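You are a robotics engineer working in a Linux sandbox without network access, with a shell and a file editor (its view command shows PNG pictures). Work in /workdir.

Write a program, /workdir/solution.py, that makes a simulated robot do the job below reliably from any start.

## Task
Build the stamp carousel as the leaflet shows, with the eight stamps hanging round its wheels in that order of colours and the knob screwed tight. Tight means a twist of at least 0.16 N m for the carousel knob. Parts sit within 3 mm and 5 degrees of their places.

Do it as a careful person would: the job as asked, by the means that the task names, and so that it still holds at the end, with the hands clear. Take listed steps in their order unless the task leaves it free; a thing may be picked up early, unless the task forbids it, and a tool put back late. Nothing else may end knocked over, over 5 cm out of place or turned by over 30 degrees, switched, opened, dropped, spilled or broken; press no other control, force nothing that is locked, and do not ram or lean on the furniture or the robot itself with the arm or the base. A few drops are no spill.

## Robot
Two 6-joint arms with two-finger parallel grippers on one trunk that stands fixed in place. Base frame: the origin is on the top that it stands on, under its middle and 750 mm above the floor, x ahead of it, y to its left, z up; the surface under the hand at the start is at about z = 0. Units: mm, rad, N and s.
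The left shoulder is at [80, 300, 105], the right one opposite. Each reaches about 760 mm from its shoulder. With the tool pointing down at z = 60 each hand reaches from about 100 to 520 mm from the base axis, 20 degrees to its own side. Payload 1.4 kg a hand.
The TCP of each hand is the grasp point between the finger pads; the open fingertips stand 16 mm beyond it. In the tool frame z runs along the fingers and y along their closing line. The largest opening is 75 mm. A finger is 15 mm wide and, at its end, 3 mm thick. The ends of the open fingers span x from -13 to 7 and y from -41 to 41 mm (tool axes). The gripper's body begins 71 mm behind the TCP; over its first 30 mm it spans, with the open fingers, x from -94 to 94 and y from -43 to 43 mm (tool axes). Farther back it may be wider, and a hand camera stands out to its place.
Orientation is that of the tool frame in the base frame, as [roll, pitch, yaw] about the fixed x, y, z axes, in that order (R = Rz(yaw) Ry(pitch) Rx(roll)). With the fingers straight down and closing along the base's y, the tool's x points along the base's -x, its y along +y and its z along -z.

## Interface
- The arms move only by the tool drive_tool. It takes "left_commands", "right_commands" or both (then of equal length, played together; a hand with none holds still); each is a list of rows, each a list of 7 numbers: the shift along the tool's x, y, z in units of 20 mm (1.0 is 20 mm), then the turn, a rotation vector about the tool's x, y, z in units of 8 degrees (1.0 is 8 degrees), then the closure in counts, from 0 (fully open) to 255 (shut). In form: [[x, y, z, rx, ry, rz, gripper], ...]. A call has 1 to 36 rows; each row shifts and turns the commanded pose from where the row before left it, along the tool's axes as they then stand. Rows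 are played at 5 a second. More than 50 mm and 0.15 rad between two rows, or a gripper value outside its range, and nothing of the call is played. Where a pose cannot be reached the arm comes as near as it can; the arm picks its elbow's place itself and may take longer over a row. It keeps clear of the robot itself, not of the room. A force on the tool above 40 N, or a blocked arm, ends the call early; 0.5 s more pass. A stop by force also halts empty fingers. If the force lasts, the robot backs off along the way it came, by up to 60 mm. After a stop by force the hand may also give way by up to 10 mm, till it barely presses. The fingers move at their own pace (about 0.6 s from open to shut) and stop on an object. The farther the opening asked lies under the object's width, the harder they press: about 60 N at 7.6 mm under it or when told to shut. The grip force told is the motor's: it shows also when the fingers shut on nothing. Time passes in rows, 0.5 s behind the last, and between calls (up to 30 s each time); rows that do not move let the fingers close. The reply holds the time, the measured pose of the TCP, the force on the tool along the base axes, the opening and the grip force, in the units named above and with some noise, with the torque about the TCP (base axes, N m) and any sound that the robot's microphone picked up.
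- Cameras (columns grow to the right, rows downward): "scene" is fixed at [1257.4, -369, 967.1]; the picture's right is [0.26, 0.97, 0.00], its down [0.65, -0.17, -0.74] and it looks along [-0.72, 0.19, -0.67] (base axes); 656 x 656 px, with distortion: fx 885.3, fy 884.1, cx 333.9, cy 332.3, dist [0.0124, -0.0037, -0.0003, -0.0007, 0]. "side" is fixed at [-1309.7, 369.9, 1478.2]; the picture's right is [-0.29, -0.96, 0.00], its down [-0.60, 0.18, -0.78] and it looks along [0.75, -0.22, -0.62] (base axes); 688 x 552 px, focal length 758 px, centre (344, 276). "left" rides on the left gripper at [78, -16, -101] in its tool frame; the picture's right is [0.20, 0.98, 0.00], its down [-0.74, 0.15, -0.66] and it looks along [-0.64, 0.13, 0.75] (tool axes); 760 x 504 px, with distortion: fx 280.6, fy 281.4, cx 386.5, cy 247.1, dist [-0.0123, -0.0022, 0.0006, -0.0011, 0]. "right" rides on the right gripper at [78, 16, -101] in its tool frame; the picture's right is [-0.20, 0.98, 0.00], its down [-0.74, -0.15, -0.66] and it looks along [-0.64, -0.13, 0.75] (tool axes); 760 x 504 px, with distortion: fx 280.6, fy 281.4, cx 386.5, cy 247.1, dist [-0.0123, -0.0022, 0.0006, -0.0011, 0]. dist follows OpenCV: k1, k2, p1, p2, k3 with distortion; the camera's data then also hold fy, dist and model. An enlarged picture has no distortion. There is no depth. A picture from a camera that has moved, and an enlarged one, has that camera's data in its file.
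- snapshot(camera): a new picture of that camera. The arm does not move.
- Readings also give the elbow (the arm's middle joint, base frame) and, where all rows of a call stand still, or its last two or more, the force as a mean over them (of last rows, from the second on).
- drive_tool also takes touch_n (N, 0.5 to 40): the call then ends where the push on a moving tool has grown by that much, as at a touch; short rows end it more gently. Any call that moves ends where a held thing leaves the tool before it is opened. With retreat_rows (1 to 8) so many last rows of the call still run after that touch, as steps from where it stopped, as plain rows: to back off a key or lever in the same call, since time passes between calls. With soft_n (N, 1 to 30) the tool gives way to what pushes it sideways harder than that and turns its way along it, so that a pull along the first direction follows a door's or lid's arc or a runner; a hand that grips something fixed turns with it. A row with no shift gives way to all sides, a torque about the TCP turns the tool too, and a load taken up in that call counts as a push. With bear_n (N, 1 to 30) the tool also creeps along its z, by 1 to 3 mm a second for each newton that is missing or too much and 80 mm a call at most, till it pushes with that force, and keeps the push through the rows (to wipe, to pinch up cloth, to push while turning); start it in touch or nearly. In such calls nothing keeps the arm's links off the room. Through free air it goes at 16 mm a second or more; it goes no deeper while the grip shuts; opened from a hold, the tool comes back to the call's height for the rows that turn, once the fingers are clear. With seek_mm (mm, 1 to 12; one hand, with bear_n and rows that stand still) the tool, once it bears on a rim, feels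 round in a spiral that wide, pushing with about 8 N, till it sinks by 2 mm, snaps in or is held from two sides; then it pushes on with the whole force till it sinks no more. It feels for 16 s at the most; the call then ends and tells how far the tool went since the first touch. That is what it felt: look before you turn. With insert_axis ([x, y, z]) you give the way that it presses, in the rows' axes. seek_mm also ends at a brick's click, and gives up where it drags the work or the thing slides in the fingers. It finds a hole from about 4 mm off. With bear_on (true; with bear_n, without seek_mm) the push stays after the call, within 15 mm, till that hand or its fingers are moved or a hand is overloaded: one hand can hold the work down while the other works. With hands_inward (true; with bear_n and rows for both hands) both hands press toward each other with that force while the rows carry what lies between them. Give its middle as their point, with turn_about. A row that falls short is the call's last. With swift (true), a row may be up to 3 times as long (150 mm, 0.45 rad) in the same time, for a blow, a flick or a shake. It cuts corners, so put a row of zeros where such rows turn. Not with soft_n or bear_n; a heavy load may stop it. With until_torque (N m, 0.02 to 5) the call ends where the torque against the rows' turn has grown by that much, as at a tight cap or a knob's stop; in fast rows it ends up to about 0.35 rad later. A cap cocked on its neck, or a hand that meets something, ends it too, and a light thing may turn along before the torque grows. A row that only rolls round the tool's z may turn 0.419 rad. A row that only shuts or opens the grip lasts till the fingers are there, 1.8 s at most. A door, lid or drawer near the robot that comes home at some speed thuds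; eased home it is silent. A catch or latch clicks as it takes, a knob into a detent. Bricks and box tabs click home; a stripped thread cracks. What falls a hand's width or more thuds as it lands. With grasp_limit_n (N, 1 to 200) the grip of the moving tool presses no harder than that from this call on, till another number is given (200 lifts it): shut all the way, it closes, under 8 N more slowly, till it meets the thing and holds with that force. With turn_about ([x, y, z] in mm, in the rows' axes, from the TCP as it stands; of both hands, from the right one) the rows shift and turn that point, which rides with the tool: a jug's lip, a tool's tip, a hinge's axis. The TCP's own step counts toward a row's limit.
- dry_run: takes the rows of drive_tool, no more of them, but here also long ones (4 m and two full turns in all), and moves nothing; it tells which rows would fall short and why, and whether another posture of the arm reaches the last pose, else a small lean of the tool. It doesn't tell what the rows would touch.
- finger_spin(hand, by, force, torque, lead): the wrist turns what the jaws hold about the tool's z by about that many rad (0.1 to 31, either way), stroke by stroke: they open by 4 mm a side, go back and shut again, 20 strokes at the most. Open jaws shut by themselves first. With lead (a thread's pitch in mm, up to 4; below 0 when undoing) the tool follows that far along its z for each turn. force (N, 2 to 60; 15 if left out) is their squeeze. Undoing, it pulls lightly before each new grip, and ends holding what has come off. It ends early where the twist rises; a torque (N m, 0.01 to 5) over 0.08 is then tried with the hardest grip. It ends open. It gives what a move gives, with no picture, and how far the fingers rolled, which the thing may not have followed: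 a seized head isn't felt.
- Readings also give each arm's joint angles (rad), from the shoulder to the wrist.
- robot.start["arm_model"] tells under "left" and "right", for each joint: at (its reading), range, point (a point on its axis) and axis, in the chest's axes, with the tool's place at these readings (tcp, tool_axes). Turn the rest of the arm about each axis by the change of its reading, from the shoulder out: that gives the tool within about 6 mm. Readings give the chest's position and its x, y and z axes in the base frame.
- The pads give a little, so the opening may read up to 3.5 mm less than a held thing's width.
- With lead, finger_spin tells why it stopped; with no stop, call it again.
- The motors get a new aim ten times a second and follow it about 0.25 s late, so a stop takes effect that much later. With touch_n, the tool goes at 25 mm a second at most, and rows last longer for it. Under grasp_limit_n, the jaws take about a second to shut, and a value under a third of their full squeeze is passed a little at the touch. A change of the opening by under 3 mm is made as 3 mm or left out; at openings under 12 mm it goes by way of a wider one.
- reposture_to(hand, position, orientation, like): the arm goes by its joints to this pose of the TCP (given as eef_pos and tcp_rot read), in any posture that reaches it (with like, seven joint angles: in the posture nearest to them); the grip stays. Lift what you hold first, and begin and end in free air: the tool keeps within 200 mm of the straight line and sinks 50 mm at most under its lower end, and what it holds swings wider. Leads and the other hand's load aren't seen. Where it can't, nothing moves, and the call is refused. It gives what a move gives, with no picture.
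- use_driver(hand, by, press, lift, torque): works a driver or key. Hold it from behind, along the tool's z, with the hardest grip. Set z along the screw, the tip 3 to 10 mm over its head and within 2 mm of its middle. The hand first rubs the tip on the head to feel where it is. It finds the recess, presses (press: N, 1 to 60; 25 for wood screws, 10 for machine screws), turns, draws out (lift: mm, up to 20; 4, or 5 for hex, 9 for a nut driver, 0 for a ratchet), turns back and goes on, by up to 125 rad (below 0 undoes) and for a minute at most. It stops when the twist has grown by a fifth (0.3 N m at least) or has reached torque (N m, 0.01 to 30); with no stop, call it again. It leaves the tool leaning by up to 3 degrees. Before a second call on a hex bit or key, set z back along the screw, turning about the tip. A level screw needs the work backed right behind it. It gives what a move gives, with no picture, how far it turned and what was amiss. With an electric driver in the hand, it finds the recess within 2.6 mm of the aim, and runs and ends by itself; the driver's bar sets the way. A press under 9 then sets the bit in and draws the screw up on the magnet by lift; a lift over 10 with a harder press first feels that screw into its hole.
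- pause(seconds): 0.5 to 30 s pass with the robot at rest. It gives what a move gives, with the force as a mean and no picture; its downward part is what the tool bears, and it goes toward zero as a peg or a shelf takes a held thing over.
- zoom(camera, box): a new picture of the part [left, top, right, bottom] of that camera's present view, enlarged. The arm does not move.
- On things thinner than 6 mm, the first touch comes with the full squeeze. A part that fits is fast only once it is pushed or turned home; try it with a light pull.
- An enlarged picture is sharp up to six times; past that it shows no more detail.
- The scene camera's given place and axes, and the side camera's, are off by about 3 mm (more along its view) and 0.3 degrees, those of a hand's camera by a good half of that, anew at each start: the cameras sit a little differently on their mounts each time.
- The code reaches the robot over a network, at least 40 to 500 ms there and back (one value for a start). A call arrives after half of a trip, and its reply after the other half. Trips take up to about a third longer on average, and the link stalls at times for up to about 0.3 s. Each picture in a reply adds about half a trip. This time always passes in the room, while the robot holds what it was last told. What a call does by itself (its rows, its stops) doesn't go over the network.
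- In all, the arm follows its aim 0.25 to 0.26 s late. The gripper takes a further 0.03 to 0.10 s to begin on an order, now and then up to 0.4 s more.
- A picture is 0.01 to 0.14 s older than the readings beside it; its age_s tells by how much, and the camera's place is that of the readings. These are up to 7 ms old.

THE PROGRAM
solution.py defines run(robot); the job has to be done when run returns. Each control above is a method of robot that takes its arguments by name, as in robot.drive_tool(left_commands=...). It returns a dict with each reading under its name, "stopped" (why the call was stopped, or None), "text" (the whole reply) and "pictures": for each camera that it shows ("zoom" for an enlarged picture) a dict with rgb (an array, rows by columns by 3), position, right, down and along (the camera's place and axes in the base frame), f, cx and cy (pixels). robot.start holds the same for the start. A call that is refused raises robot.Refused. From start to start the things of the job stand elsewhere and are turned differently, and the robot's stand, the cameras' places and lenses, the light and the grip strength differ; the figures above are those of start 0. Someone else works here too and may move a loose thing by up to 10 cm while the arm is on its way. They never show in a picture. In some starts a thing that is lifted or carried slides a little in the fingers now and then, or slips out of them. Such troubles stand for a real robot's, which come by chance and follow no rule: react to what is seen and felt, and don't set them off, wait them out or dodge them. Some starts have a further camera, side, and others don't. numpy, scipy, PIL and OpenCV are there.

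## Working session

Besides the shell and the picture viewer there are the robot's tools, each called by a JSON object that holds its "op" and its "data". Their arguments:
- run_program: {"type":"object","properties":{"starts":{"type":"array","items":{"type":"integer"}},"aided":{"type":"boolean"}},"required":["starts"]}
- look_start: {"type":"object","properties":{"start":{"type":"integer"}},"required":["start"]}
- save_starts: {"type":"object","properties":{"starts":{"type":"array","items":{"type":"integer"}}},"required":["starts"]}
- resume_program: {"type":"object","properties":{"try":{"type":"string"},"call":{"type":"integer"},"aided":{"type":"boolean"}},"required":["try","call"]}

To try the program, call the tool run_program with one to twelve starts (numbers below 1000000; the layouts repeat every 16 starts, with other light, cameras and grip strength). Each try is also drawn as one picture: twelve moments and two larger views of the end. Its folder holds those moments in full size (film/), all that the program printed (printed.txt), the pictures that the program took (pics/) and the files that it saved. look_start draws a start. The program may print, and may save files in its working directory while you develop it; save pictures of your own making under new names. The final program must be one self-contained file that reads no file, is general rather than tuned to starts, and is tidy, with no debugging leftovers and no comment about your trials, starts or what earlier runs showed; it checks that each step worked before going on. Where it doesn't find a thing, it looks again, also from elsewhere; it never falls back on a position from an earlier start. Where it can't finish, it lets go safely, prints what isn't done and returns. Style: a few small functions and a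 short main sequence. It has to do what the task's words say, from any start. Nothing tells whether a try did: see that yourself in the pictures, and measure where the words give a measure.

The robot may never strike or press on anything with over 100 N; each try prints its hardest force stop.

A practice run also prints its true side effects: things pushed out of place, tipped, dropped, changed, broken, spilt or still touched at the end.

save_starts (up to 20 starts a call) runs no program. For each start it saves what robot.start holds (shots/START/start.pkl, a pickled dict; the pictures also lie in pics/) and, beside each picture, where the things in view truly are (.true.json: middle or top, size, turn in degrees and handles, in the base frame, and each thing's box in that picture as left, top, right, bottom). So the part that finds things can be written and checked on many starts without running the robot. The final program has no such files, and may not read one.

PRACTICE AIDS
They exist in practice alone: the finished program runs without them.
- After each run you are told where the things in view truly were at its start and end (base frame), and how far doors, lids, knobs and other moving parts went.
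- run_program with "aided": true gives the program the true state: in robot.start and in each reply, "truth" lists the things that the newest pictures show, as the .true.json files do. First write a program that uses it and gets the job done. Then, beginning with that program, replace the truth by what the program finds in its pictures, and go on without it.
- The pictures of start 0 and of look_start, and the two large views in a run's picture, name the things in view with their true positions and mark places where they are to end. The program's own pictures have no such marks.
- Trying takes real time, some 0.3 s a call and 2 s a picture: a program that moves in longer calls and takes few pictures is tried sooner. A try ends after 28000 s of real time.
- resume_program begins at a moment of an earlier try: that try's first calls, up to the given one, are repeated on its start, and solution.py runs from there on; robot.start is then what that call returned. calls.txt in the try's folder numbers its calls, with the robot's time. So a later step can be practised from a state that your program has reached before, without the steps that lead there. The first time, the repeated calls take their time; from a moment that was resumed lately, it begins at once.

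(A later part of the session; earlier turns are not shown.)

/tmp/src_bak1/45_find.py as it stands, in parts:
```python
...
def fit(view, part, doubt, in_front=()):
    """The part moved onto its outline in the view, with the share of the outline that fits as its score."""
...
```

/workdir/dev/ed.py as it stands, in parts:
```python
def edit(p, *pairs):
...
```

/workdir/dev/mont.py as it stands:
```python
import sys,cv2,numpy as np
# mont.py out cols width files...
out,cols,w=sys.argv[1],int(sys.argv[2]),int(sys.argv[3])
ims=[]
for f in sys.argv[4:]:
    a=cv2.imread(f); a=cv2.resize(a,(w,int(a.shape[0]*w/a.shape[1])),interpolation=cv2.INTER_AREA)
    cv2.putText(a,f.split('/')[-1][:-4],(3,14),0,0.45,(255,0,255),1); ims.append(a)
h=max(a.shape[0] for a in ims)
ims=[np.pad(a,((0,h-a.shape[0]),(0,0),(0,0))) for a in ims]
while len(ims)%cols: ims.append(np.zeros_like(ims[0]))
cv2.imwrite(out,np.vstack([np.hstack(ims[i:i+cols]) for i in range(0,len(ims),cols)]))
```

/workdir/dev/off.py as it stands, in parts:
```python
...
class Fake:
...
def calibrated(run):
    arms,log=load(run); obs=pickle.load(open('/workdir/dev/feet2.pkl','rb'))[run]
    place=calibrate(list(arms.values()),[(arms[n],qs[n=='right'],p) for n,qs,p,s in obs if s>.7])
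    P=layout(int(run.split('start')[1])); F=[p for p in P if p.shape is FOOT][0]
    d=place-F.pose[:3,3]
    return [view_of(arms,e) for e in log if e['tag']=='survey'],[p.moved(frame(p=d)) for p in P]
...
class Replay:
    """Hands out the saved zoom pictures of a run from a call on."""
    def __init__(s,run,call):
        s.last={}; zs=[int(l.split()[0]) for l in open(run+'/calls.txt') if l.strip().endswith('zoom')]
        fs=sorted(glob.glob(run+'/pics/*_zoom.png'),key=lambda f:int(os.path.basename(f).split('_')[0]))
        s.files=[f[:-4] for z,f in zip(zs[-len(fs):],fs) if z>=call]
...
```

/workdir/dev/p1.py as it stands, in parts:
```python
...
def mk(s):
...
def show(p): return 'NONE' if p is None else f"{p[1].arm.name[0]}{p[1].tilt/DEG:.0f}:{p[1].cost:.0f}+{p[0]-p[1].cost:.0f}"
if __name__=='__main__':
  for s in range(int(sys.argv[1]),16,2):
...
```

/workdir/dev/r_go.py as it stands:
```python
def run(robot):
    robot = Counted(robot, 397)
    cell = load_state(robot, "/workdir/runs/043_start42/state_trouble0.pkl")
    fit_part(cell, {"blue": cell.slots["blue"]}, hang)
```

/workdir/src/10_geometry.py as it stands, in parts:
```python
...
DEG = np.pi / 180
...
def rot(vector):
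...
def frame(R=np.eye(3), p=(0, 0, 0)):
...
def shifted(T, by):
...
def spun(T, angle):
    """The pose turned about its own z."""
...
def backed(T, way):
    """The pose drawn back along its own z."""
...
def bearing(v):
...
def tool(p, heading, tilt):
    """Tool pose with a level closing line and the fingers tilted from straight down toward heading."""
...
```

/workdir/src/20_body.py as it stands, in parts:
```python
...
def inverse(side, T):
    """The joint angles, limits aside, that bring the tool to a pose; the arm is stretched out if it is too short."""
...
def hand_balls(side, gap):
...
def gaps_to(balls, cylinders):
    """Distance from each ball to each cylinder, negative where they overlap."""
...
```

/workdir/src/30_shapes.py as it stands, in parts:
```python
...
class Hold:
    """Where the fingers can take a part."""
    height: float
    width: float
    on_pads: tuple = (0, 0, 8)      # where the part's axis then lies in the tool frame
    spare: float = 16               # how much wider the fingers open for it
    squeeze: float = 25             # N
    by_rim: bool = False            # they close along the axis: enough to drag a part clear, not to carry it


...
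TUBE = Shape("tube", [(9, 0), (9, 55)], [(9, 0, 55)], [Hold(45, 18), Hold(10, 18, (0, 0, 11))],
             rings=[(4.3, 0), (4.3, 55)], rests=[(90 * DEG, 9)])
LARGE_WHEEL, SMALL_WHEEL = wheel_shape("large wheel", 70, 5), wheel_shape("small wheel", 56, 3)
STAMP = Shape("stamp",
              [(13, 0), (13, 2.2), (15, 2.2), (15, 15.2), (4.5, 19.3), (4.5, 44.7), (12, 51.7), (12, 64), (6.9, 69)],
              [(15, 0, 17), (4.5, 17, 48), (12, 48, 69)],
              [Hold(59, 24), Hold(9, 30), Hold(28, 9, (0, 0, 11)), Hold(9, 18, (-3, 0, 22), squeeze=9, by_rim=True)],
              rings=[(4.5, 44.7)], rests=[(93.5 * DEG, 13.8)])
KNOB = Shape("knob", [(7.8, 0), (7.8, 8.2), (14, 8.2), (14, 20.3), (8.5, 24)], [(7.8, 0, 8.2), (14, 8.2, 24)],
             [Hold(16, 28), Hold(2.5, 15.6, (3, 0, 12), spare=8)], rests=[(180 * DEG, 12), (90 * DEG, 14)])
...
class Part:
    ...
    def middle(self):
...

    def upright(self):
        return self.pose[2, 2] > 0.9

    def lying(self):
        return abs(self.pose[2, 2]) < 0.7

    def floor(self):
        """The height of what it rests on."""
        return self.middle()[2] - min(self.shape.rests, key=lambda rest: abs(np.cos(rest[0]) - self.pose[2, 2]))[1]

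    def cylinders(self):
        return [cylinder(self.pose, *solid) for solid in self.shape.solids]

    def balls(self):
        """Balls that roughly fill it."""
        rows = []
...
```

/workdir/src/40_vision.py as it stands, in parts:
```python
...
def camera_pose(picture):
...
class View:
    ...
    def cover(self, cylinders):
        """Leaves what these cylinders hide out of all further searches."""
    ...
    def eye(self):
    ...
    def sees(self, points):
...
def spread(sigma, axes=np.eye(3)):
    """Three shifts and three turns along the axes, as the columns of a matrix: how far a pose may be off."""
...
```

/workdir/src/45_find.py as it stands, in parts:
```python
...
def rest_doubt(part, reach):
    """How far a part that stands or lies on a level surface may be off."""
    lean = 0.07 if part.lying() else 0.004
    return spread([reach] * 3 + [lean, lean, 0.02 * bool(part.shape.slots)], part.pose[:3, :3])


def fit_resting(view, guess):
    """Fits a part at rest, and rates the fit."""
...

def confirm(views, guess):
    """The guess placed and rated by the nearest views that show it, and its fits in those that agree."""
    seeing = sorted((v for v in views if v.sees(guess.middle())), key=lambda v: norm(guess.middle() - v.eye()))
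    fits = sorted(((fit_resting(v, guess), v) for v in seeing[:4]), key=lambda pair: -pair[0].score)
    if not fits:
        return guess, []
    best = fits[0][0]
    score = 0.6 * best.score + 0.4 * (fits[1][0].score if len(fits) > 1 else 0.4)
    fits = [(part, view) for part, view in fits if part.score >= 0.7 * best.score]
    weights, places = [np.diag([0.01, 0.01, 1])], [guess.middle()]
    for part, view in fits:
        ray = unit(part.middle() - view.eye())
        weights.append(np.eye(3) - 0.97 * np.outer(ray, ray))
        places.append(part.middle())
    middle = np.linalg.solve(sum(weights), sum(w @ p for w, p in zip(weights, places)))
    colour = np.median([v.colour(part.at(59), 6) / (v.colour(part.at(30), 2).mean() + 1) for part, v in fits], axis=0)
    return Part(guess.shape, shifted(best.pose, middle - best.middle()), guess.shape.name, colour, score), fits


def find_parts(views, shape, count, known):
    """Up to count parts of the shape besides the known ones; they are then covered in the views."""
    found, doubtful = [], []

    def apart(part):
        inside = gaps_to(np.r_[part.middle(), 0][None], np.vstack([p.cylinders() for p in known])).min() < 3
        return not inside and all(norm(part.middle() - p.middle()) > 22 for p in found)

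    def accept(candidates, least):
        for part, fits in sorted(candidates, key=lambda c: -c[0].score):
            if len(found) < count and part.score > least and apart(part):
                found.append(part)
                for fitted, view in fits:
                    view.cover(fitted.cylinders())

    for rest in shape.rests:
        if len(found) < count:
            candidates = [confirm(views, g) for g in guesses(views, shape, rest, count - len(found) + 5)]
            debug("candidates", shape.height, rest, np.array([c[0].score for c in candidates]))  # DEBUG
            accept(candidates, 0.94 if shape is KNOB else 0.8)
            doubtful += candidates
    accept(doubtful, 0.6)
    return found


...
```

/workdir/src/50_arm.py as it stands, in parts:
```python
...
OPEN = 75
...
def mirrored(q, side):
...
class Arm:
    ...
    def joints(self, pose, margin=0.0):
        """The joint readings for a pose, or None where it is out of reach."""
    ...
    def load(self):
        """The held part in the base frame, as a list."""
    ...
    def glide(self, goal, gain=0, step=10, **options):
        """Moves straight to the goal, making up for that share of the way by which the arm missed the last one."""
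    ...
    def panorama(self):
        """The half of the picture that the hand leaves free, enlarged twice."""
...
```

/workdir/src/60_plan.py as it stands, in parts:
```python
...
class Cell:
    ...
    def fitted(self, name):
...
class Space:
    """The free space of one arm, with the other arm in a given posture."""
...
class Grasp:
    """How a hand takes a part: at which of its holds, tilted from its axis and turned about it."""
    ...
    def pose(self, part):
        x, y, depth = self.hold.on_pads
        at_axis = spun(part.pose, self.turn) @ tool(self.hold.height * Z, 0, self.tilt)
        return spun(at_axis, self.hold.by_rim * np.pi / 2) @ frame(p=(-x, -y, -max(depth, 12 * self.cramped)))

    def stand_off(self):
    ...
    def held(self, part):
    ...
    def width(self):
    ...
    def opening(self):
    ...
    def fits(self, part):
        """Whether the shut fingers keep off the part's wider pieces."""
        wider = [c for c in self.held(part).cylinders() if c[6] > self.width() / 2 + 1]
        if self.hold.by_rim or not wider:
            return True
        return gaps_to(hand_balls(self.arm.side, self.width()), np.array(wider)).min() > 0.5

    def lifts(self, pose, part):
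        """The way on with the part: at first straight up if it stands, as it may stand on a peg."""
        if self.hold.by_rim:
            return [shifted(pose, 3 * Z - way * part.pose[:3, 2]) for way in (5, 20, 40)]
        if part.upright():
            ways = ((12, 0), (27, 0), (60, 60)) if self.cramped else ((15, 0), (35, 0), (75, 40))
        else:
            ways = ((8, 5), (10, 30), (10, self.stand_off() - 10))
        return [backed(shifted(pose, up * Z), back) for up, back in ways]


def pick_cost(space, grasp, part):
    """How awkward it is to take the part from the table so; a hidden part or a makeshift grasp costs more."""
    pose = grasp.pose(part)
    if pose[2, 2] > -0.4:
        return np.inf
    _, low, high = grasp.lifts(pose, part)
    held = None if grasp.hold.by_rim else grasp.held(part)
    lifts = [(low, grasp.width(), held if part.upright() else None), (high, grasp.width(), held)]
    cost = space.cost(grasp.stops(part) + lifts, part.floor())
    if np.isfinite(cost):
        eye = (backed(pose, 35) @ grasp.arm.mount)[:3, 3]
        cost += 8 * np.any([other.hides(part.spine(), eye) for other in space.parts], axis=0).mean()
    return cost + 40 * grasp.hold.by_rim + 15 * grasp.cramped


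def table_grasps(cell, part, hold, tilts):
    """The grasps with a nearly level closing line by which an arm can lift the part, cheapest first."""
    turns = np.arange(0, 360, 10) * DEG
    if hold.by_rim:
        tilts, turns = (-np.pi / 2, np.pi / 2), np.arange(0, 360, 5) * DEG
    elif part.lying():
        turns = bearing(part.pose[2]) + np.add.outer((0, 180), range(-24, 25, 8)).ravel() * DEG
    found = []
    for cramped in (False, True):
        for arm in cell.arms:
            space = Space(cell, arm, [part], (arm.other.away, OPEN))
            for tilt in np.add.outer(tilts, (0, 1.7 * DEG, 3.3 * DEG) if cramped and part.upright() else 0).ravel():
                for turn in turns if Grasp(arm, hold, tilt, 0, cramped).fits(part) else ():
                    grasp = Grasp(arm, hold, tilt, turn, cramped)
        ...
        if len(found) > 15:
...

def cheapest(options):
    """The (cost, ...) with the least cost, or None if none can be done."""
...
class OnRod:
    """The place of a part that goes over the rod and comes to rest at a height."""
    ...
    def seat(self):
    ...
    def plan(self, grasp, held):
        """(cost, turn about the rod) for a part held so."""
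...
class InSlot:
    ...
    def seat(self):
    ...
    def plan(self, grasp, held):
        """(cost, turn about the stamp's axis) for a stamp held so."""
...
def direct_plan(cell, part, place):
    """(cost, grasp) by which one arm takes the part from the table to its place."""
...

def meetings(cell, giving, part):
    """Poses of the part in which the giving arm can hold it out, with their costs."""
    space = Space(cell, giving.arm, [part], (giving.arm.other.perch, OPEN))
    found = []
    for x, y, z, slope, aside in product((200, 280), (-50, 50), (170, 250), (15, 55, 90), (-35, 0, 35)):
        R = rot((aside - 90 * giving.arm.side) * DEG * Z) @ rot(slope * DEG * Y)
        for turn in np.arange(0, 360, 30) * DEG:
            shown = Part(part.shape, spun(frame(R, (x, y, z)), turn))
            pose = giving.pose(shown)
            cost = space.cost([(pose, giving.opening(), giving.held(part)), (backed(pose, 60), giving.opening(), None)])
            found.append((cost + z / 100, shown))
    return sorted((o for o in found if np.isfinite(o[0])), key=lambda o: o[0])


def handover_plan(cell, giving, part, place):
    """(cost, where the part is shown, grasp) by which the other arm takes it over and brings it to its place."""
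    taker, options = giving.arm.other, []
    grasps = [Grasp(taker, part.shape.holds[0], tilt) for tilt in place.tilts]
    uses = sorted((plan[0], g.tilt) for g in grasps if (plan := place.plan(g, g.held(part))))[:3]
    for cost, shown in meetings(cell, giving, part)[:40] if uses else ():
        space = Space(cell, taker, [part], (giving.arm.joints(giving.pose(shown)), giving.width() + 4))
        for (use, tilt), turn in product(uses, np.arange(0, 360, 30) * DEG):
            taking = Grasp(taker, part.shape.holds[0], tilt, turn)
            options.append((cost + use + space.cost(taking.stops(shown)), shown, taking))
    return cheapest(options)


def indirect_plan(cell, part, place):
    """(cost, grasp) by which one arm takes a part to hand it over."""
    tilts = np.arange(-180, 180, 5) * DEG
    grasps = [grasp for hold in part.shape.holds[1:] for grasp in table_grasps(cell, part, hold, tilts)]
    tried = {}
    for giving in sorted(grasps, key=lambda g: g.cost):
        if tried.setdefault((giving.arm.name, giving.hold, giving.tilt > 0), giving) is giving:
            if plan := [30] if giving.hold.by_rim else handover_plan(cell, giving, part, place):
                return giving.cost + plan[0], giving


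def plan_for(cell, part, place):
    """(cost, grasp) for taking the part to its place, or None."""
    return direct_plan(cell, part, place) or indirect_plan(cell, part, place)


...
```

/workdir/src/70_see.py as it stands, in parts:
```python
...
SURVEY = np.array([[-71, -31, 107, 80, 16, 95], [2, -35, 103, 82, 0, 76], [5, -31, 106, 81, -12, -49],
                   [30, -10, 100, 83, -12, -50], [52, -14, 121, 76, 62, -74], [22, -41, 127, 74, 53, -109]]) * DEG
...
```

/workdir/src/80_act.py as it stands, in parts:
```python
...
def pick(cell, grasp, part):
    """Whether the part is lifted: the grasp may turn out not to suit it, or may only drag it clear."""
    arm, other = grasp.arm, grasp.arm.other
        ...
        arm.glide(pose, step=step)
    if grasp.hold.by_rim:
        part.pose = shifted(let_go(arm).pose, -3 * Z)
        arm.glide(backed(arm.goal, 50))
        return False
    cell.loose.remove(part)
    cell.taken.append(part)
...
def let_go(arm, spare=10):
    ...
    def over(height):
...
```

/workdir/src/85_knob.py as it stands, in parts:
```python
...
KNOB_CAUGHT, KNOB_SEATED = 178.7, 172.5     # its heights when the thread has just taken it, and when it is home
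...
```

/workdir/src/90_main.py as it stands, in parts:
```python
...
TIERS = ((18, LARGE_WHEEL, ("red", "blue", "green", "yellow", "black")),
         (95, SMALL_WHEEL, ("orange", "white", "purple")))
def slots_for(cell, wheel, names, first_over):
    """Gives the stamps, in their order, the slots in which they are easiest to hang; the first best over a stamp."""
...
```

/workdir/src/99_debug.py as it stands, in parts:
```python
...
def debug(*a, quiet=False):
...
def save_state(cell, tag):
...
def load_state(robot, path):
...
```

View /tmp/m.jpg

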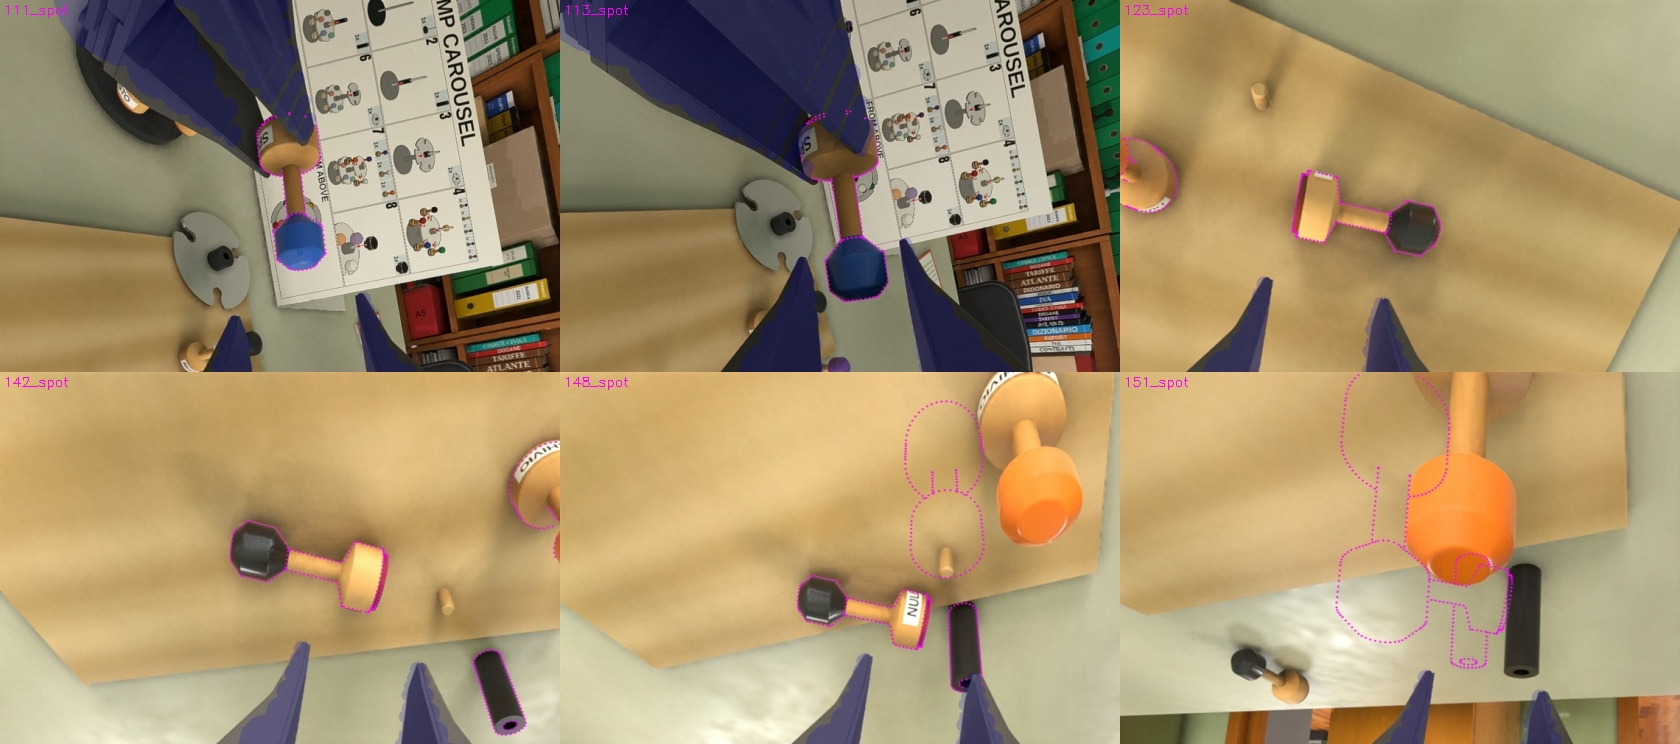

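```bash
cd /workdir
cat dev/p2.py | cut -c1-200; python3 - <<'EOF'
import sys; sys.path.insert(0,'dev')
from ed import edit
edit('30_shapes.py',
("""    by_rim: bool = False            # they close along the axis: enough to drag a part clear, not to carry it
""",""),
(", Hold(9, 18, (-3, 0, 22), squeeze=9, by_rim=True)]","]"))
edit('60_plan.py',
("""        at_axis = spun(part.pose, self.turn) @ tool(self.hold.height * Z, 0, self.tilt)
        return spun(at_axis, self.hold.by_rim * np.pi / 2) @ frame(p=(-x, -y, -max(depth, 12 * self.cramped)))
""","""        at_axis = spun(part.pose, self.turn) @ tool(self.hold.height * Z, 0, self.tilt)
        return at_axis @ frame(p=(-x, -y, -max(depth, 12 * self.cramped)))
"""),
("""        if self.hold.by_rim or not wider:
            return True
        return gaps_to(hand_balls(self.arm.side, self.width()), np.array(wider)).min() > 0.5
""","""        return not wider or gaps_to(hand_balls(self.arm.side, self.width()), np.array(wider)).min() > 0.5
"""),
("""        if self.hold.by_rim:
            return [shifted(pose, 3 * Z - way * part.pose[:3, 2]) for way in (5, 20, 40)]
""",""),
("    held = None if grasp.hold.by_rim else grasp.held(part)\n","    held = grasp.held(part)\n"),
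("cost + 40 * grasp.hold.by_rim + 15","cost + 15"),
("""    if hold.by_rim:
        tilts, turns = (-np.pi / 2, np.pi / 2), np.arange(0, 360, 5) * DEG
    elif part.lying():
""","""    if part.lying():
"""),
(("def meetings(","def plan_for("),
'''def meetings(cell, giving, part):
    """Poses of the part in which the giving arm can hold out its free end, with their costs."""
    space = Space(cell, giving.arm, [part], (giving.arm.other.perch, OPEN))
    slopes = (-55, -90, -125) if giving.hold == part.shape.holds[0] else (15, 55, 90)
    found = []
    for x, y, z, slope, aside in product((200, 280), (-50, 50), (170, 250), slopes, (-35, 0, 35)):
        R = rot((aside - 90 * giving.arm.side) * DEG * Z) @ rot(slope * DEG * Y)
        for turn in np.arange(0, 360, 30) * DEG:
            shown = Part(part.shape, spun(frame(R, (x, y, z)), turn))
            pose = giving.pose(shown)
            stops = [(pose, giving.opening(), giving.held(part)), (backed(pose, 60), giving.opening(), None)]
            found.append((space.cost(stops) + z / 100, shown))
    return sorted((o for o in found if np.isfinite(o[0])), key=lambda o: o[0])


def takings(cell, giving, part, place):
    """(cost, grasp) of the other arm's best ways to hold the part: to fit it or, by its other end, to hand it back."""
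    taker, holds = giving.arm.other, part.shape.holds
    if giving.hold != holds[0]:
        grasps = [Grasp(taker, holds[0], tilt) for tilt in place.tilts]
        plans = [place.plan(grasp, grasp.held(part)) for grasp in grasps]
    else:
        grasps = [Grasp(taker, hold, tilt * DEG) for hold in holds[1:2] for tilt in (-140, -110, 110, 140)]
        plans = [grasp.fits(part) and handover_plan(cell, grasp, part, place) for grasp in grasps]
    return sorted(((plan[0], grasp) for plan, grasp in zip(plans, grasps) if plan), key=lambda o: o[0])[:3]


def handover_plan(cell, giving, part, place):
    """(cost, where the part is shown, grasp) by which the other arm takes it over on the way to its place."""
    uses, options = takings(cell, giving, part, place), []
    for cost, shown in meetings(cell, giving, part)[:40] if uses else ():
        space = Space(cell, giving.arm.other, [part], (giving.arm.joints(giving.pose(shown)), giving.width() + 4))
        for (use, grasp), turn in product(uses, np.arange(0, 360, 30) * DEG):
            taking = replace(grasp, turn=turn)
            options.append((cost + use + space.cost(taking.stops(shown)), shown, taking))
    return cheapest(options)


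def indirect_plan(cell, part, place, holds):
    """(cost, grasp) by which one arm takes a part at one of these holds to hand it over."""
    tilts = np.arange(-180, 180, 5) * DEG
    grasps = [grasp for hold in holds for grasp in table_grasps(cell, part, hold, tilts)]
    tried = {}
    for giving in sorted(grasps, key=lambda g: g.cost):
        if tried.setdefault((giving.arm.name, giving.hold, giving.tilt // (30 * DEG)), giving) is giving:
            if plan := handover_plan(cell, giving, part, place):
                return giving.cost + plan[0], giving


'''),
("""    return direct_plan(cell, part, place) or indirect_plan(cell, part, place)
""","""    holds = part.shape.holds
    return (direct_plan(cell, part, place) or indirect_plan(cell, part, place, holds[1:])
            or indirect_plan(cell, part, place, holds[:1]))
"""))
edit('80_act.py',
("""    if grasp.hold.by_rim:
        part.pose = shifted(let_go(arm).pose, -3 * Z)
        arm.glide(backed(arm.goal, 50))
        return False
""",""),
(": the grasp may turn out not to suit it, or may only drag it clear.","; seen from near by, the grasp may turn out not to suit it."))
EOF
grep -n by_rim src/*.py
```

```text
from p1 import *
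for s in map(int,sys.argv[1:]):
    c=mk(s); t=time.time(); out=f"{s}"
    for base, wheel, names in ((18, LARGE_WHEEL, ("red", "blue", "green", "yellow", "black")), (95, SMALL_WHEEL, ("orange", "white", "purple")),(172,KNOB,())):
        def do(jobs):
            global out
            t0=time.time()
            plan = cheapest((*plan, part, place) for part, place in jobs if (plan := plan_for(c, part, place)))
            if not plan: out+=' NONE'+str([(p.name,p.middle()[:2].round().tolist()) for p,_ in jobs]); plan=(0,None,*jobs[0])
            else: out+=f" {plan[2].name[:3]}{'' if plan[1].hold==plan[2].shape.holds[0] else '*%d'%plan[1].hold.height}{'!'*plan[1].cramped}:"+show(plan)
            _,g,p,pl=plan; turn=pl.plan(g,g.held(p))[1] if p.shape.slots else 0
            if p.shape.slots: out+=f'({time.time()-t0:.0f}s)'
            c.loose.remove(p); p.pose=spun(pl.seat(),turn); c.built.append(p)
        lead=next(iter(c.fitted('red')),None)
        for shape, height in ((TUBE, base), (wheel, base + 55)) if names else ((KNOB,172),):
            do([(p, OnRod(c, height, slot_over=lead if shape.slots else None)) for p in c.loose if p.shape is shape])
        if names:
            slots = slots_for(c, c.built[-1], names, lead)
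            for _ in names: do([(p, slots[p.name]) for p in c.loose if p.name in slots])
    F=c.built[0].at(0)
    print(out,'| off',round((bearing(c.fitted('red')[0].at(0)-F)-bearing(c.fitted('orange')[0].at(0)-F))/DEG),round(time.time()-t),flush=True)
```

```bash
mkdir -p /tmp/mc && cd /workdir/dev && cat > mc0.py <<'EOF'
from p1 import *
os.makedirs('/workdir/mc',exist_ok=True)
for s in map(int,sys.argv[1:]):
    c=mk(s); os.chdir('/workdir/mc'); lead=None; order=[]
    for a in c.arms: a.reply={'time':0}
    def do(jobs):
        plan = cheapest((*plan, part, place) for part, place in jobs if (plan := plan_for(c, part, place)))
        _,g,p,pl=plan; turn=pl.plan(g,g.held(p))[1] if p.shape.slots else 0
        save_state(c,f"{s}_{len(c.built)}"); order.append((len(c.built),p.name,c.loose.index(p),g.arm.name))
        c.loose.remove(p); c.taken.append(copy(p)); p.pose=spun(pl.seat(),turn); c.built.append(p)
    for base, wheel, names in TIERS:
        for shape, height in ((TUBE, base), (wheel, base + 55)):
            do([(p, OnRod(c, height, slot_over=lead if shape.slots else None)) for p in c.loose if p.shape is shape])
        c.slots|=slots_for(c, c.built[-1], names, lead)
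        for _ in names: do([(p, c.slots[p.name]) for p in c.loose if p.name in names])
        lead,=c.fitted(names[0])
    do([(p,OnRod(c,KNOB_CAUGHT,twirl=18*DEG)) for p in c.loose])
    pickle.dump(order,open(f'order_{s}.pkl','wb')); print(s,order,flush=True); os.chdir('/workdir/dev')
EOF
(python3 mc0.py 0 2 4 6 8 10 12 14 1 3 5 7 9 11 13 15 > /tmp/mc0.txt 2>&1 &) ; cd /workdir && python3 dev/mont.py /tmp/m.jpg 2 840 runs/047_start2023/dbg/0{32,33,34,35,36,37}_survey.jpg; grep -n -E "candidates 22|^found" runs/047_start2023/debug.txt | sed -n 16,40p
```

```text
126:candidates 22.0 (0, np.float64(11.0)) [0.54 0.26 0.28 0.23 0.1  0.09]
127:candidates 22.0 (0, np.float64(11.0)) [0.93 0.29 0.31 0.07 0.23 0.25]
147:candidates 22.0 (0, np.float64(11.0)) [0.54 0.32 0.11 0.23 0.03 0.06]
148:candidates 22.0 (0, np.float64(11.0)) [0.96 0.39 0.33 0.26 0.1  0.34]
167:candidates 22.0 (0, np.float64(11.0)) [0.43 0.32 0.12 0.28 0.06 0.06]
168:candidates 22.0 (0, np.float64(11.0)) [0.96 0.28 0.4  0.31 0.41 0.11]
173:found small wheel [ 398.09 -190.3    15.15] [0. 0. 1.] 0.96
174:found purple [ 252.03 -260.62   42.05] [0. 0. 1.] 0.96
175:found blue [202.92 164.42  40.83] [0. 0. 1.] 0.94
176:found yellow [255.76 323.54  40.08] [ 0. -0.  1.] 0.93
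177:found red [ 438.04 -317.67   38.26] [0. 0. 1.] 0.88
178:found white [ 175.04 -209.2    42.71] [0. 0. 1.] 0.85
179:found green [ 186.52 -273.16   42.36] [0. 0. 1.] 0.84
180:found black [ 83.04 169.66  14.87] [-0.97  0.26 -0.01] 0.79
181:found tube [240.84 274.6   34.67] [0. 0. 1.] 0.95
182:found knob [ 327.13 -319.94   16.15] [ 0. -0.  1.] 1.0
209:candidates 22.0 (0, np.float64(11.0)) [0.49 0.3  0.29 0.07 0.07 0.06]
210:candidates 22.0 (0, np.float64(11.0)) [0.96 0.3  0.34 0.4  0.27 0.24]
229:candidates 22.0 (0, np.float64(11.0)) [0.62 0.3  0.03 0.12 0.21 0.3 ]
230:candidates 22.0 (0, np.float64(11.0)) [0.94 0.31 0.32 0.33 0.35 0.41]
249:candidates 22.0 (0, np.float64(11.0)) [0.53 0.24 0.03 0.2  0.27 0.1 ]
250:candidates 22.0 (0, np.float64(11.0)) [0.94 0.03 0.36 0.31 0.23 0.39]
255:found small wheel [ 397.42 -190.34   15.2 ] [ 0. -0.  1.] 0.94
256:found red [ 437.76 -317.39   38.52] [0. 0. 1.] 0.94
257:found purple [ 249.89 -262.29   43.15] [0. 0. 1.] 0.93[ WARN:0@0.008] global loadsave.cpp:275 findDecoder imread_('runs/047_start2023/dbg/032_survey.jpg'): can't open/read file: check file path/integrity
Traceback (most recent call last):
  File "/workdir/dev/mont.py", line 6, in <module>
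    a=cv2.imread(f); a=cv2.resize(a,(w,int(a.shape[0]*w/a.shape[1])),interpolation=cv2.INTER_AREA)
                                           ^^^^^^^
AttributeError: 'NoneType' object has no attribute 'shape'
```

View /tmp/m.jpg

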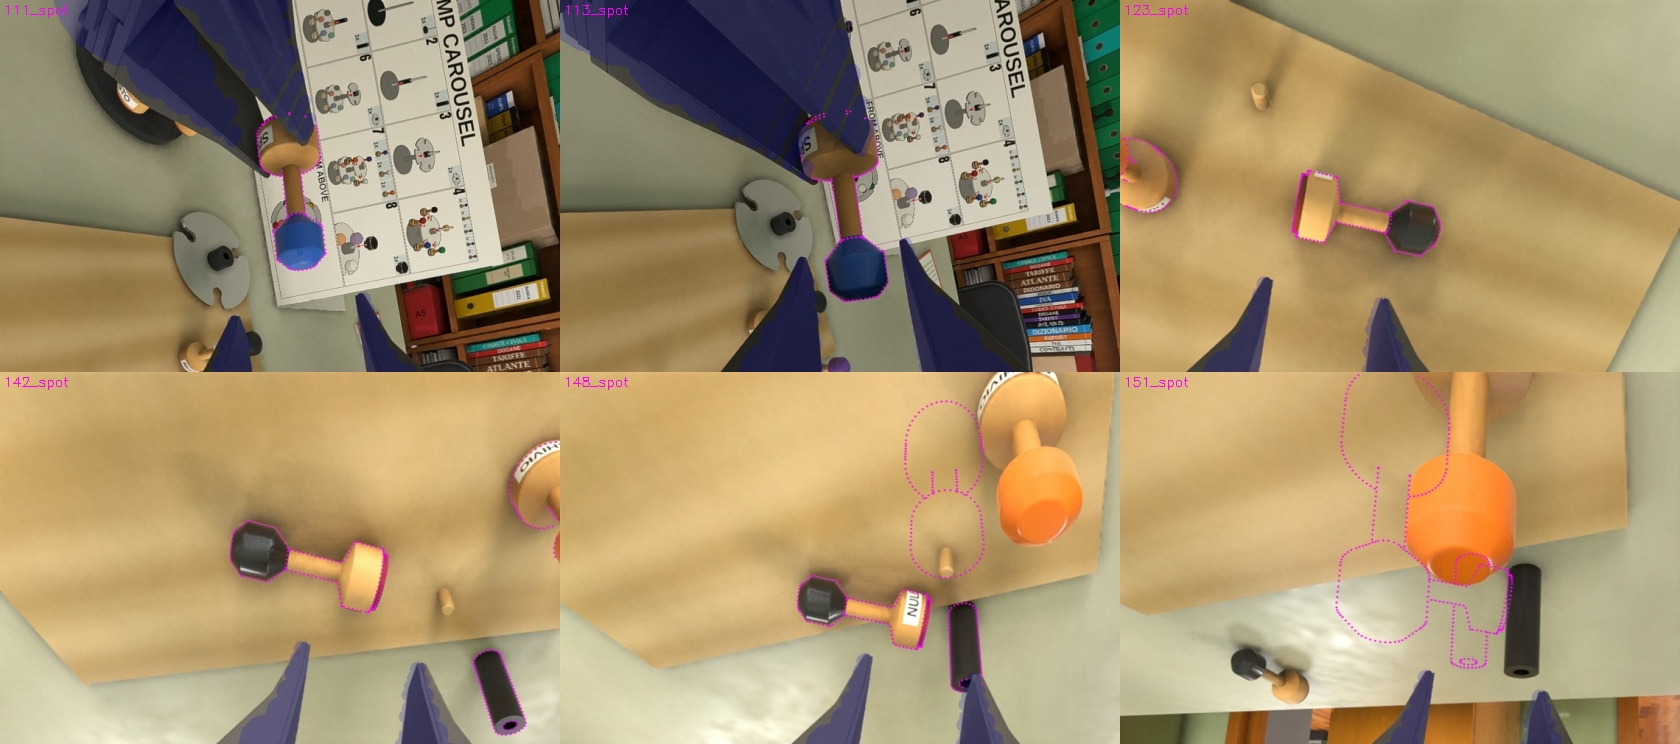

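```bash
cd /workdir && ls runs/047_start2023/dbg | grep survey | sed -n 13,24p | tr '\n' ' '; python3 dev/mont.py /tmp/m.jpg 2 840 $(ls runs/047_start2023/dbg/*survey* | sed -n 13,16p); cat dev/q15.py | cut -c1-200
```

```text
044_survey.jpg 045_survey.jpg 046_survey.jpg 047_survey.jpg 048_survey.jpg 049_survey.jpg 050_survey.jpg 051_survey.jpg 052_survey.jpg 053_survey.jpg 054_survey.jpg 055_survey.jpg from off import *
import off
off.BLUR=float(sys.argv[1])
for run in RUNS:
    views,P=calibrated(run); built=[p for p in P if p.shape is FOOT]; loose=[]
    for v in views: v.cover(np.vstack([p.cylinders() for p in built]))
    out=''; log=[]
    off.debug=lambda *a: log.append(a)
    for shape,count in ((LARGE_WHEEL, 1), (SMALL_WHEEL, 1), (STAMP, 8), (TUBE, 2), (KNOB, 1)):
        log.clear(); f=find_parts(views,shape,count,built+loose); loose+=f
        T=[p for p in P if p.shape is shape]
        err=[min(norm(p.middle()-t.middle())+100*(abs(p.pose[:3,2]@t.pose[:3,2]) if shape is TUBE else p.pose[:3,2]@t.pose[:3,2]).__lt__(.8) for t in T) for p in f]
        sc=sorted(np.concatenate([l[3] for l in log]))[::-1]
        out+=f' | {len(f)} {min([p.score for p in f],default=0):.2f} ({sc[count]:.2f}) e{max(err,default=0):.0f}'
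    print(run[12:],out,flush=True)
```

View /tmp/m.jpg

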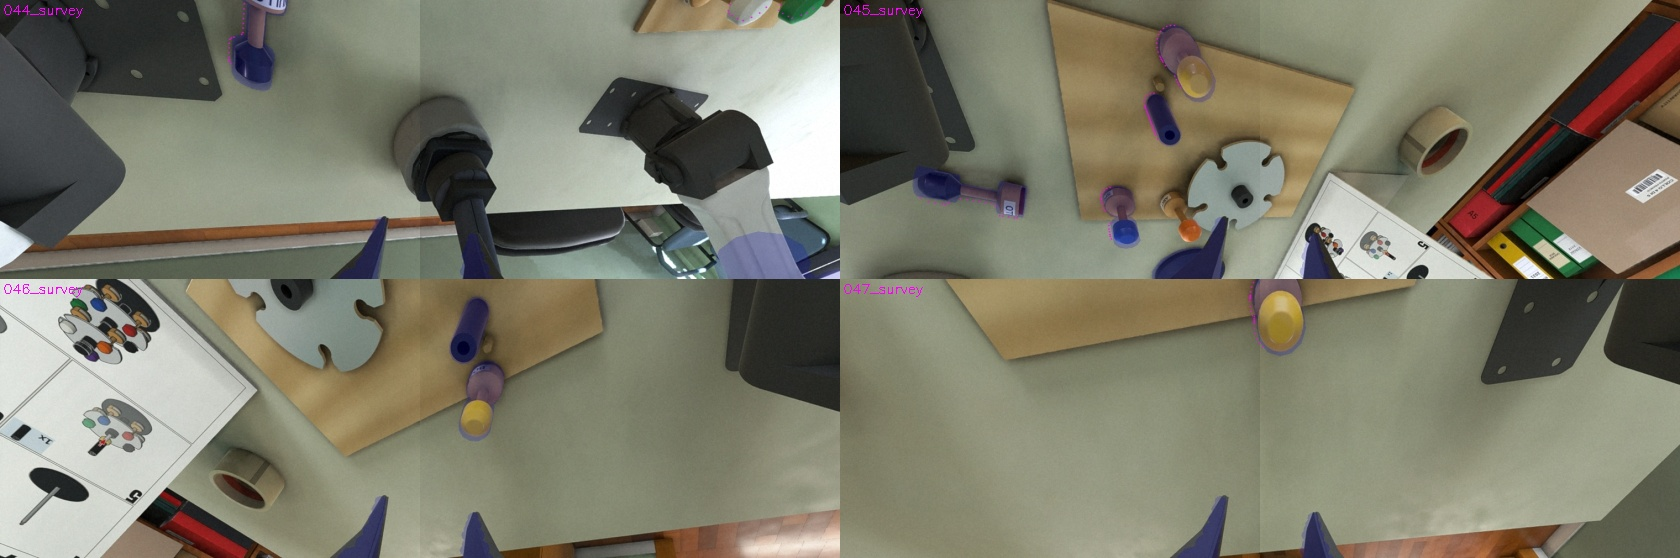

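```bash
cd /workdir && ls runs/047_start2023/pics | sed -n 1,3p; ls runs/047_start2023/pics | wc -l; f=$(ls runs/047_start2023/pics/*zoom.json | tail -1); cut -c1-900 $f | tr -d '\n ' | cut -c1-700; echo; ls runs/047_start2023/pics | tail -4; sed -n 128,175p runs/047_start2023/calls.txt | awk '{printf "%s:%s ", $1, $NF}'
```

```text
000_left.json
000_left.png
000_right.json
582
{"position":[234.2,-225.2,381.4],"right":[0.8254,-0.5584,-0.0841],"down":[-0.5602,-0.7913,-0.2449],"along":[0.0701,0.2493,-0.9659],"f":527.9,"cx":12.1,"cy":494.2,"age_s":0.024}

558_zoom.json
558_zoom.png
559_zoom.json
559_zoom.png
128:drive_tool 129:zoom 130:drive_tool 131:drive_tool 132:drive_tool 133:reposture_to 134:drive_tool 135:drive_tool 136:zoom 137:zoom 138:zoom 139:zoom 140:drive_tool 141:drive_tool 142:zoom 143:zoom 144:drive_tool 145:zoom 146:zoom 147:drive_tool 148:zoom 149:zoom 150:drive_tool 151:zoom 152:zoom 153:drive_tool 154:zoom 155:zoom 156:drive_tool 157:zoom 158:zoom 159:drive_tool 160:zoom 161:zoom 162:drive_tool 163:drive_tool 164:zoom 165:zoom 166:drive_tool 167:zoom 168:zoom 169:drive_tool 170:zoom 171:zoom 172:drive_tool 173:zoom 174:zoom 175:drive_tool 
```

```bash
cd /workdir/dev && cat > sv.py <<'EOF'
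from p1 import *
def survey_rounds(run,state,first,last=10**9):
    """cell, and the panoramas taken between two calls, in rounds"""
    c=load_state(Fake(st),f'{run}/state_{state}.pkl')
    zs=[int(l.split()[0]) for l in open(run+'/calls.txt') if l.strip().endswith('zoom')]
    fs=sorted(glob.glob(run+'/pics/*_zoom.png'),key=lambda f:int(os.path.basename(f).split('_')[0]))
    items=[(z,f[:-4],json.load(open(f[:-4]+'.json'))) for z,f in zip(zs[-len(fs):],fs) if first<=z<=last]
    rounds=[]; prev=None
    for (z,f,j),(z2,f2,j2) in zip(items,items[1:]):
        if z2==z+1 and j['position']==j2['position'] or z2==z+1 and norm(np.subtract(j['position'],j2['position']))<1:
            if j['cx']>700 and j2['cx']<80 and 480<j['f']<620:
                qs={a:inverse(a.side,camera_pose(j)@inv(a.told_mount)) for a in c.arms}
                arm=min(c.arms,key=lambda a:min(abs(mirrored(qs[a],a.side)-s)[1:].max() for s in SURVEY))
                if prev is None or (arm.side>0 and prev.side<0): rounds.append([])
                prev=arm; rounds[-1].append((arm,f,f2))
    def views(r):
        out=[]
        for arm,f,f2 in r:
            rp=Replay.__new__(Replay); rp.files=[f,f2]; arm.robot=rp; arm.other.q=arm.other.perch; arm.gap=arm.other.gap=40
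            out.append(arm.panorama())
        return out
    return c,rounds,views
def look_for(c,views,log=False):
    placed_already=c.built
    counts = {shape: count - sum(p.shape is shape for p in placed_already) for shape, count in ((LARGE_WHEEL, 1), (SMALL_WHEEL, 1), (STAMP, 8), (TUBE, 2), (KNOB, 1))}
    views=[copy(v) for v in views]
    for v in views: v.cover(np.vstack([p.cylinders() for p in c.built]))
    loose=[]
    if log: off.debug=lambda *a: print('   ',*a)
    for shape,count in counts.items():
        t=time.time(); f=find_parts(views,shape,count,c.built+loose); loose+=f
        print(shape.name,count,f'{time.time()-t:.0f}s',*(f"{p.middle().round().astype(int).tolist()} t{np.arccos(p.pose[2,2])/DEG:.0f}@{bearing(p.pose[:,2])/DEG:.0f} s{p.score:.2f};" for p in f))
    return loose,views
if __name__=='__main__':
    c,rounds,views=survey_rounds('../runs/047_start2023','trouble0',130)
    print([len(r) for r in rounds])
    look_for(c,views(rounds[int(sys.argv[1])]),True)
EOF
python3 sv.py 0; grep -n "truth" ../runs/047_start2023/debug.txt | tail -1 | cut -c1-300; cat /tmp/mc0.txt | cut -c1-100
```

```text
275:   truth carousel[313, -4, 91]t0y-94 spacer[314, -3, 46]t0y93Traceback (most recent call last):
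  File "/workdir/dev/sv.py", line 35, in <module>
    c,rounds,views=survey_rounds('../runs/047_start2023','trouble0',130)
                   ~~~~~~~~~~~~~^^^^^^^^^^^^^^^^^^^^^^^^^^^^^^^^^^^^^^^^
  File "/workdir/dev/sv.py", line 4, in survey_rounds
    c=load_state(Fake(st),f'{run}/state_{state}.pkl')
  File "/workdir/src/99_debug.py", line 74, in load_state
    vars(a).update(d, robot=robot, other=o, held=dec(d["held"]), grasp=d["grasp"] and Grasp(a, Hold(**d["grasp"][0]) if type(d["grasp"][0]) is dict else Hold(*d["grasp"][0]), *d["grasp"][1:]), reply={"time": 0})
                                                                                               ~~~~^^^^^^^^^^^^^^^^^
TypeError: Hold.__init__() got an unexpected keyword argument 'by_rim'
```

```bash
cd /workdir && python3 - <<'EOF'
import sys; sys.path.insert(0,'dev')
from ed import edit
edit('99_debug.py',("""Hold(**d["grasp"][0]) if type(d["grasp"][0]) is dict else Hold(*d["grasp"][0])""","""Hold(*list(d["grasp"][0].values())[:5])"""))
EOF
cd dev && python3 sv.py 0; cat /tmp/mc0.txt | cut -c1-100
```

```text
[12, 12, 12, 12, 12, 12, 12, 12, 12]
    candidates 22.0 (0, np.float64(11.0)) [0.53 0.26 0.28 0.23 0.1  0.09]
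large wheel 1 6s
    candidates 22.0 (0, np.float64(11.0)) [0.92 0.28 0.31 0.07 0.23 0.25]
small wheel 1 2s [395, -191, 16] t0@-12 s0.92;
    candidates 69.0 (0, np.float64(34.5)) [0.94 0.93 0.83 0.93 0.87 0.82 0.47 0.35 0.22 0.42 0.28 0.32 0.28]
    candidates 69.0 (1.631882850614698, 13.8) [0.81 0.34 0.44 0.26 0.33 0.19 0.46 0.37 0.32 0.29 0.4  0.29 0.35 0.21]
stamp 8 10s [438, -317, 38] t0@56 s0.94; [201, 165, 40] t0@-13 s0.93; [251, -260, 40] t0@30 s0.93; [174, -208, 41] t0@6 s0.87; [186, -272, 41] t0@-24 s0.83; [253, 324, 41] t0@-84 s0.82; [81, 166, 16] t93@166 s0.81;
    candidates 55.0 (0, np.float64(27.5)) [0.71 0.36 0.35 0.32 0.22 0.2 ]
    candidates 55.0 (1.5707963267948966, 9) [0.72 0.29 0.37 0.32 0.25 0.58]
tube 1 4s [235, 293, 13] t90@92 s0.72;
    candidates 24.0 (0, np.float64(12.0)) [0.74 1.   0.44 0.43 0.36 0.38]
knob 1 1s [322, -321, 17] t0@60 s1.00;
```

```bash
cd /workdir && python3 - <<'EOF'
import sys; sys.path.insert(0,'dev')
from ed import edit
edit('30_shapes.py',
(("    def upright(self)","    def cylinders(self)"),
'''    def upright(self):
        return self.pose[2, 2] > 0.7

    def lying(self):
        return abs(self.pose[2, 2]) <= 0.7

    def leaning(self):
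        """Whether it stands askew, propped on something."""
        return 0.7 < abs(self.pose[2, 2]) < np.cos(2 * DEG)

    def floor(self):
        """The height of what it rests on."""
        return self.middle()[2] - min(self.shape.rests, key=lambda rest: abs(np.cos(rest[0]) - self.pose[2, 2]))[1]

'''))
edit('45_find.py',
('''    """How far a part that stands or lies on a level surface may be off."""
    lean = 0.07 if part.lying() else 0.004
''','''    """How far a part at rest may be off."""
    lean = 0.07 if part.lying() or part.leaning() else 0.004
'''),
("def find_parts(",'''def propped(views, part):
    """The part fitted in the nearest views as one that may lean far from its usual rest."""
    for view in nearest_views(views, part)[:2]:
        guess = part
        for reach, lean in ((8, 0.18), (4, 0.1)):
            guess = fit(view, guess, spread([reach] * 3 + [lean, lean, 0], guess.pose[:3, :3]))
        yield guess


def find_parts('''),
('''def confirm(views, guess):
    """The guess placed and rated by the nearest views that show it, and its fits in those that agree."""
    seeing = sorted((v for v in views if v.sees(guess.middle())), key=lambda v: norm(guess.middle() - v.eye()))
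    fits = sorted(((fit_resting(v, guess), v) for v in seeing[:4]), key=lambda pair: -pair[0].score)
''','''def nearest_views(views, part):
    return sorted((v for v in views if v.sees(part.middle())), key=lambda v: norm(part.middle() - v.eye()))


def confirm(views, guess):
    """The guess placed and rated by the nearest views that show it, and its fits in those that agree."""
    fits = sorted(((fit_resting(v, guess), v) for v in nearest_views(views, guess)[:4]), key=lambda f: -f[0].score)
'''),
("""    accept(doubtful, 0.6)
""","""    if len(found) < count:
        likeliest = sorted((part for part, _ in doubtful if apart(part)), key=lambda p: -p.score)[:count - len(found) + 3]
        doubtful += [confirm(views, guess) for part in likeliest for guess in propped(views, part)]
        debug("leaning", np.array([c[0].score for c in doubtful[-2 * len(likeliest):]]))  # DEBUG
    accept(doubtful, 0.6)
"""))
EOF
cd dev && for k in 0 1 2 4; do python3 sv.py $k | grep -v "^    candidates 2[24]\|small\|knob" | cut -c1-330; done; cat /tmp/mc0.txt | cut -c1-100
```

```text
[12, 12, 12, 12, 12, 12, 12, 12, 12]
    leaning [0.95 0.96 0.36 0.11 0.26 0.23 0.34 0.25]
large wheel 1 10s [347, 183, 28] t7@5 s0.96;
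    candidates 69.0 (0, np.float64(34.5)) [0.94 0.93 0.83 0.93 0.87 0.82 0.47 0.35 0.22 0.24 0.32 0.28 0.19]
    candidates 69.0 (1.631882850614698, 13.8) [0.81 0.34 0.44 0.26 0.33 0.19 0.44 0.38 0.32 0.29 0.4  0.29 0.35 0.21]
    leaning [0.87 0.88 0.48 0.49 0.19 0.11 0.37 0.43]
stamp 8 11s [438, -317, 38] t0@56 s0.94; [201, 165, 40] t0@-13 s0.93; [251, -260, 40] t0@30 s0.93; [174, -208, 41] t0@6 s0.87; [186, -272, 41] t0@-24 s0.83; [253, 324, 41] t0@-84 s0.82; [81, 166, 16] t93@166 s0.81; [266, 163, 42] t9@8 s0.88;
    candidates 55.0 (0, np.float64(27.5)) [0.71 0.36 0.35 0.22 0.2  0.29]
    candidates 55.0 (1.5707963267948966, 9) [0.72 0.29 0.37 0.32 0.25 0.58]
    leaning [0.58 0.5  0.71 0.75 0.2  0.2  0.37 0.35]
tube 1 5s [244, 273, 31] t2@-51 s0.75;
[12, 12, 12, 12, 12, 12, 12, 12, 12]
    leaning [0.98 0.98 0.34 0.32 0.34 0.32 0.27 0.27]
large wheel 1 10s [348, 183, 26] t7@7 s0.98;
    candidates 69.0 (0, np.float64(34.5)) [0.92 0.95 0.81 0.95 0.93 0.81 0.4  0.3  0.27 0.37 0.22 0.17 0.38]
    candidates 69.0 (1.631882850614698, 13.8) [0.32 0.84 0.39 0.15 0.14 0.04 0.5  0.38 0.37 0.42 0.3  0.11 0.36 0.31]
    leaning [0.47 0.57 0.34 0.43 0.84 0.91 0.38 0.37]
stamp 8 12s [252, -261, 41] t0@19 s0.95; [438, -318, 38] t0@60 s0.95; [254, 323, 41] t0@-77 s0.93; [203, 163, 40] t0@9 s0.92; [175, -208, 41] t0@24 s0.81; [187, -273, 40] t0@22 s0.81; [81, 169, 15] t91@168 s0.84; [268, 162, 42] t9@8 s0.91;
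    candidates 55.0 (0, np.float64(27.5)) [0.97 0.31 0.17 0.28 0.02 0.41]
tube 1 2s [242, 274, 33] t0@31 s0.97;
[12, 12, 12, 12, 12, 12, 12, 12, 12]
    leaning [0.94 0.94 0.32 0.34 0.27 0.2  0.24 0.1 ]
large wheel 1 10s [348, 182, 26] t7@6 s0.94;
    candidates 69.0 (0, np.float64(34.5)) [0.94 0.94 0.92 0.81 0.86 0.87 0.51 0.29 0.26 0.27 0.31 0.38 0.22]
    candidates 69.0 (1.631882850614698, 13.8) [0.8  0.33 0.41 0.17 0.23 0.14 0.48 0.36 0.34 0.31 0.27 0.27 0.31 0.33]
    leaning [0.93 0.93 0.54 0.59 0.07 0.2  0.48 0.47]
stamp 8 12s [438, -317, 38] t0@54 s0.94; [201, 164, 40] t0@-25 s0.94; [251, -260, 40] t0@26 s0.92; [253, 324, 41] t0@-33 s0.87; [175, -207, 41] t0@11 s0.86; [186, -271, 40] t0@13 s0.81; [81, 169, 15] t93@166 s0.80; [267, 162, 42] t9@11 s0.93;
    candidates 55.0 (0, np.float64(27.5)) [0.97 0.37 0.31 0.2  0.16 0.28]
tube 1 2s [240, 273, 31] t0@4 s0.97;
[12, 12, 12, 12, 12, 12, 12, 12, 12]
    leaning [0.96 0.94 0.33 0.31 0.17 0.29 0.3  0.28]
large wheel 1 11s [348, 182, 25] t7@7 s0.96;
    candidates 69.0 (0, np.float64(34.5)) [0.91 0.84 0.92 0.9  0.79 0.92 0.47 0.29 0.35 0.23 0.27 0.5  0.16]
    candidates 69.0 (1.631882850614698, 13.8) [0.82 0.34 0.43 0.2  0.23 0.14 0.48 0.37 0.3  0.25 0.51 0.52 0.39 0.37 0.31 0.29]
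    leaning [0.85 0.85 0.41 0.49 0.44 0.48 0.41 0.45 0.46 0.55]
stamp 8 13s [255, 323, 40] t0@-34 s0.92; [434, -318, 39] t0@78 s0.92; [202, 164, 40] t0@18 s0.91; [251, -261, 40] t0@38 s0.90; [186, -272, 41] t0@22 s0.84; [81, 169, 15] t93@166 s0.82; [175, -207, 42] t1@-23 s0.85;
    candidates 55.0 (0, np.float64(27.5)) [0.97 0.3  0.25 0.14 0.18 0.25]
tube 1 2s [239, 275, 33] t0@27 s0.97;
0 [(1, 'tube', 7, 'right'), (2, 'large wheel', 1, 'right'), (3, 'red', 1, 'right'), (4, 'blue', 1, '
2 [(1, 'tube', 0, 'right'), (2, 'large wheel', 0, 'right'), (3, 'red', 0, 'right'), (4, 'black', 3, 
```

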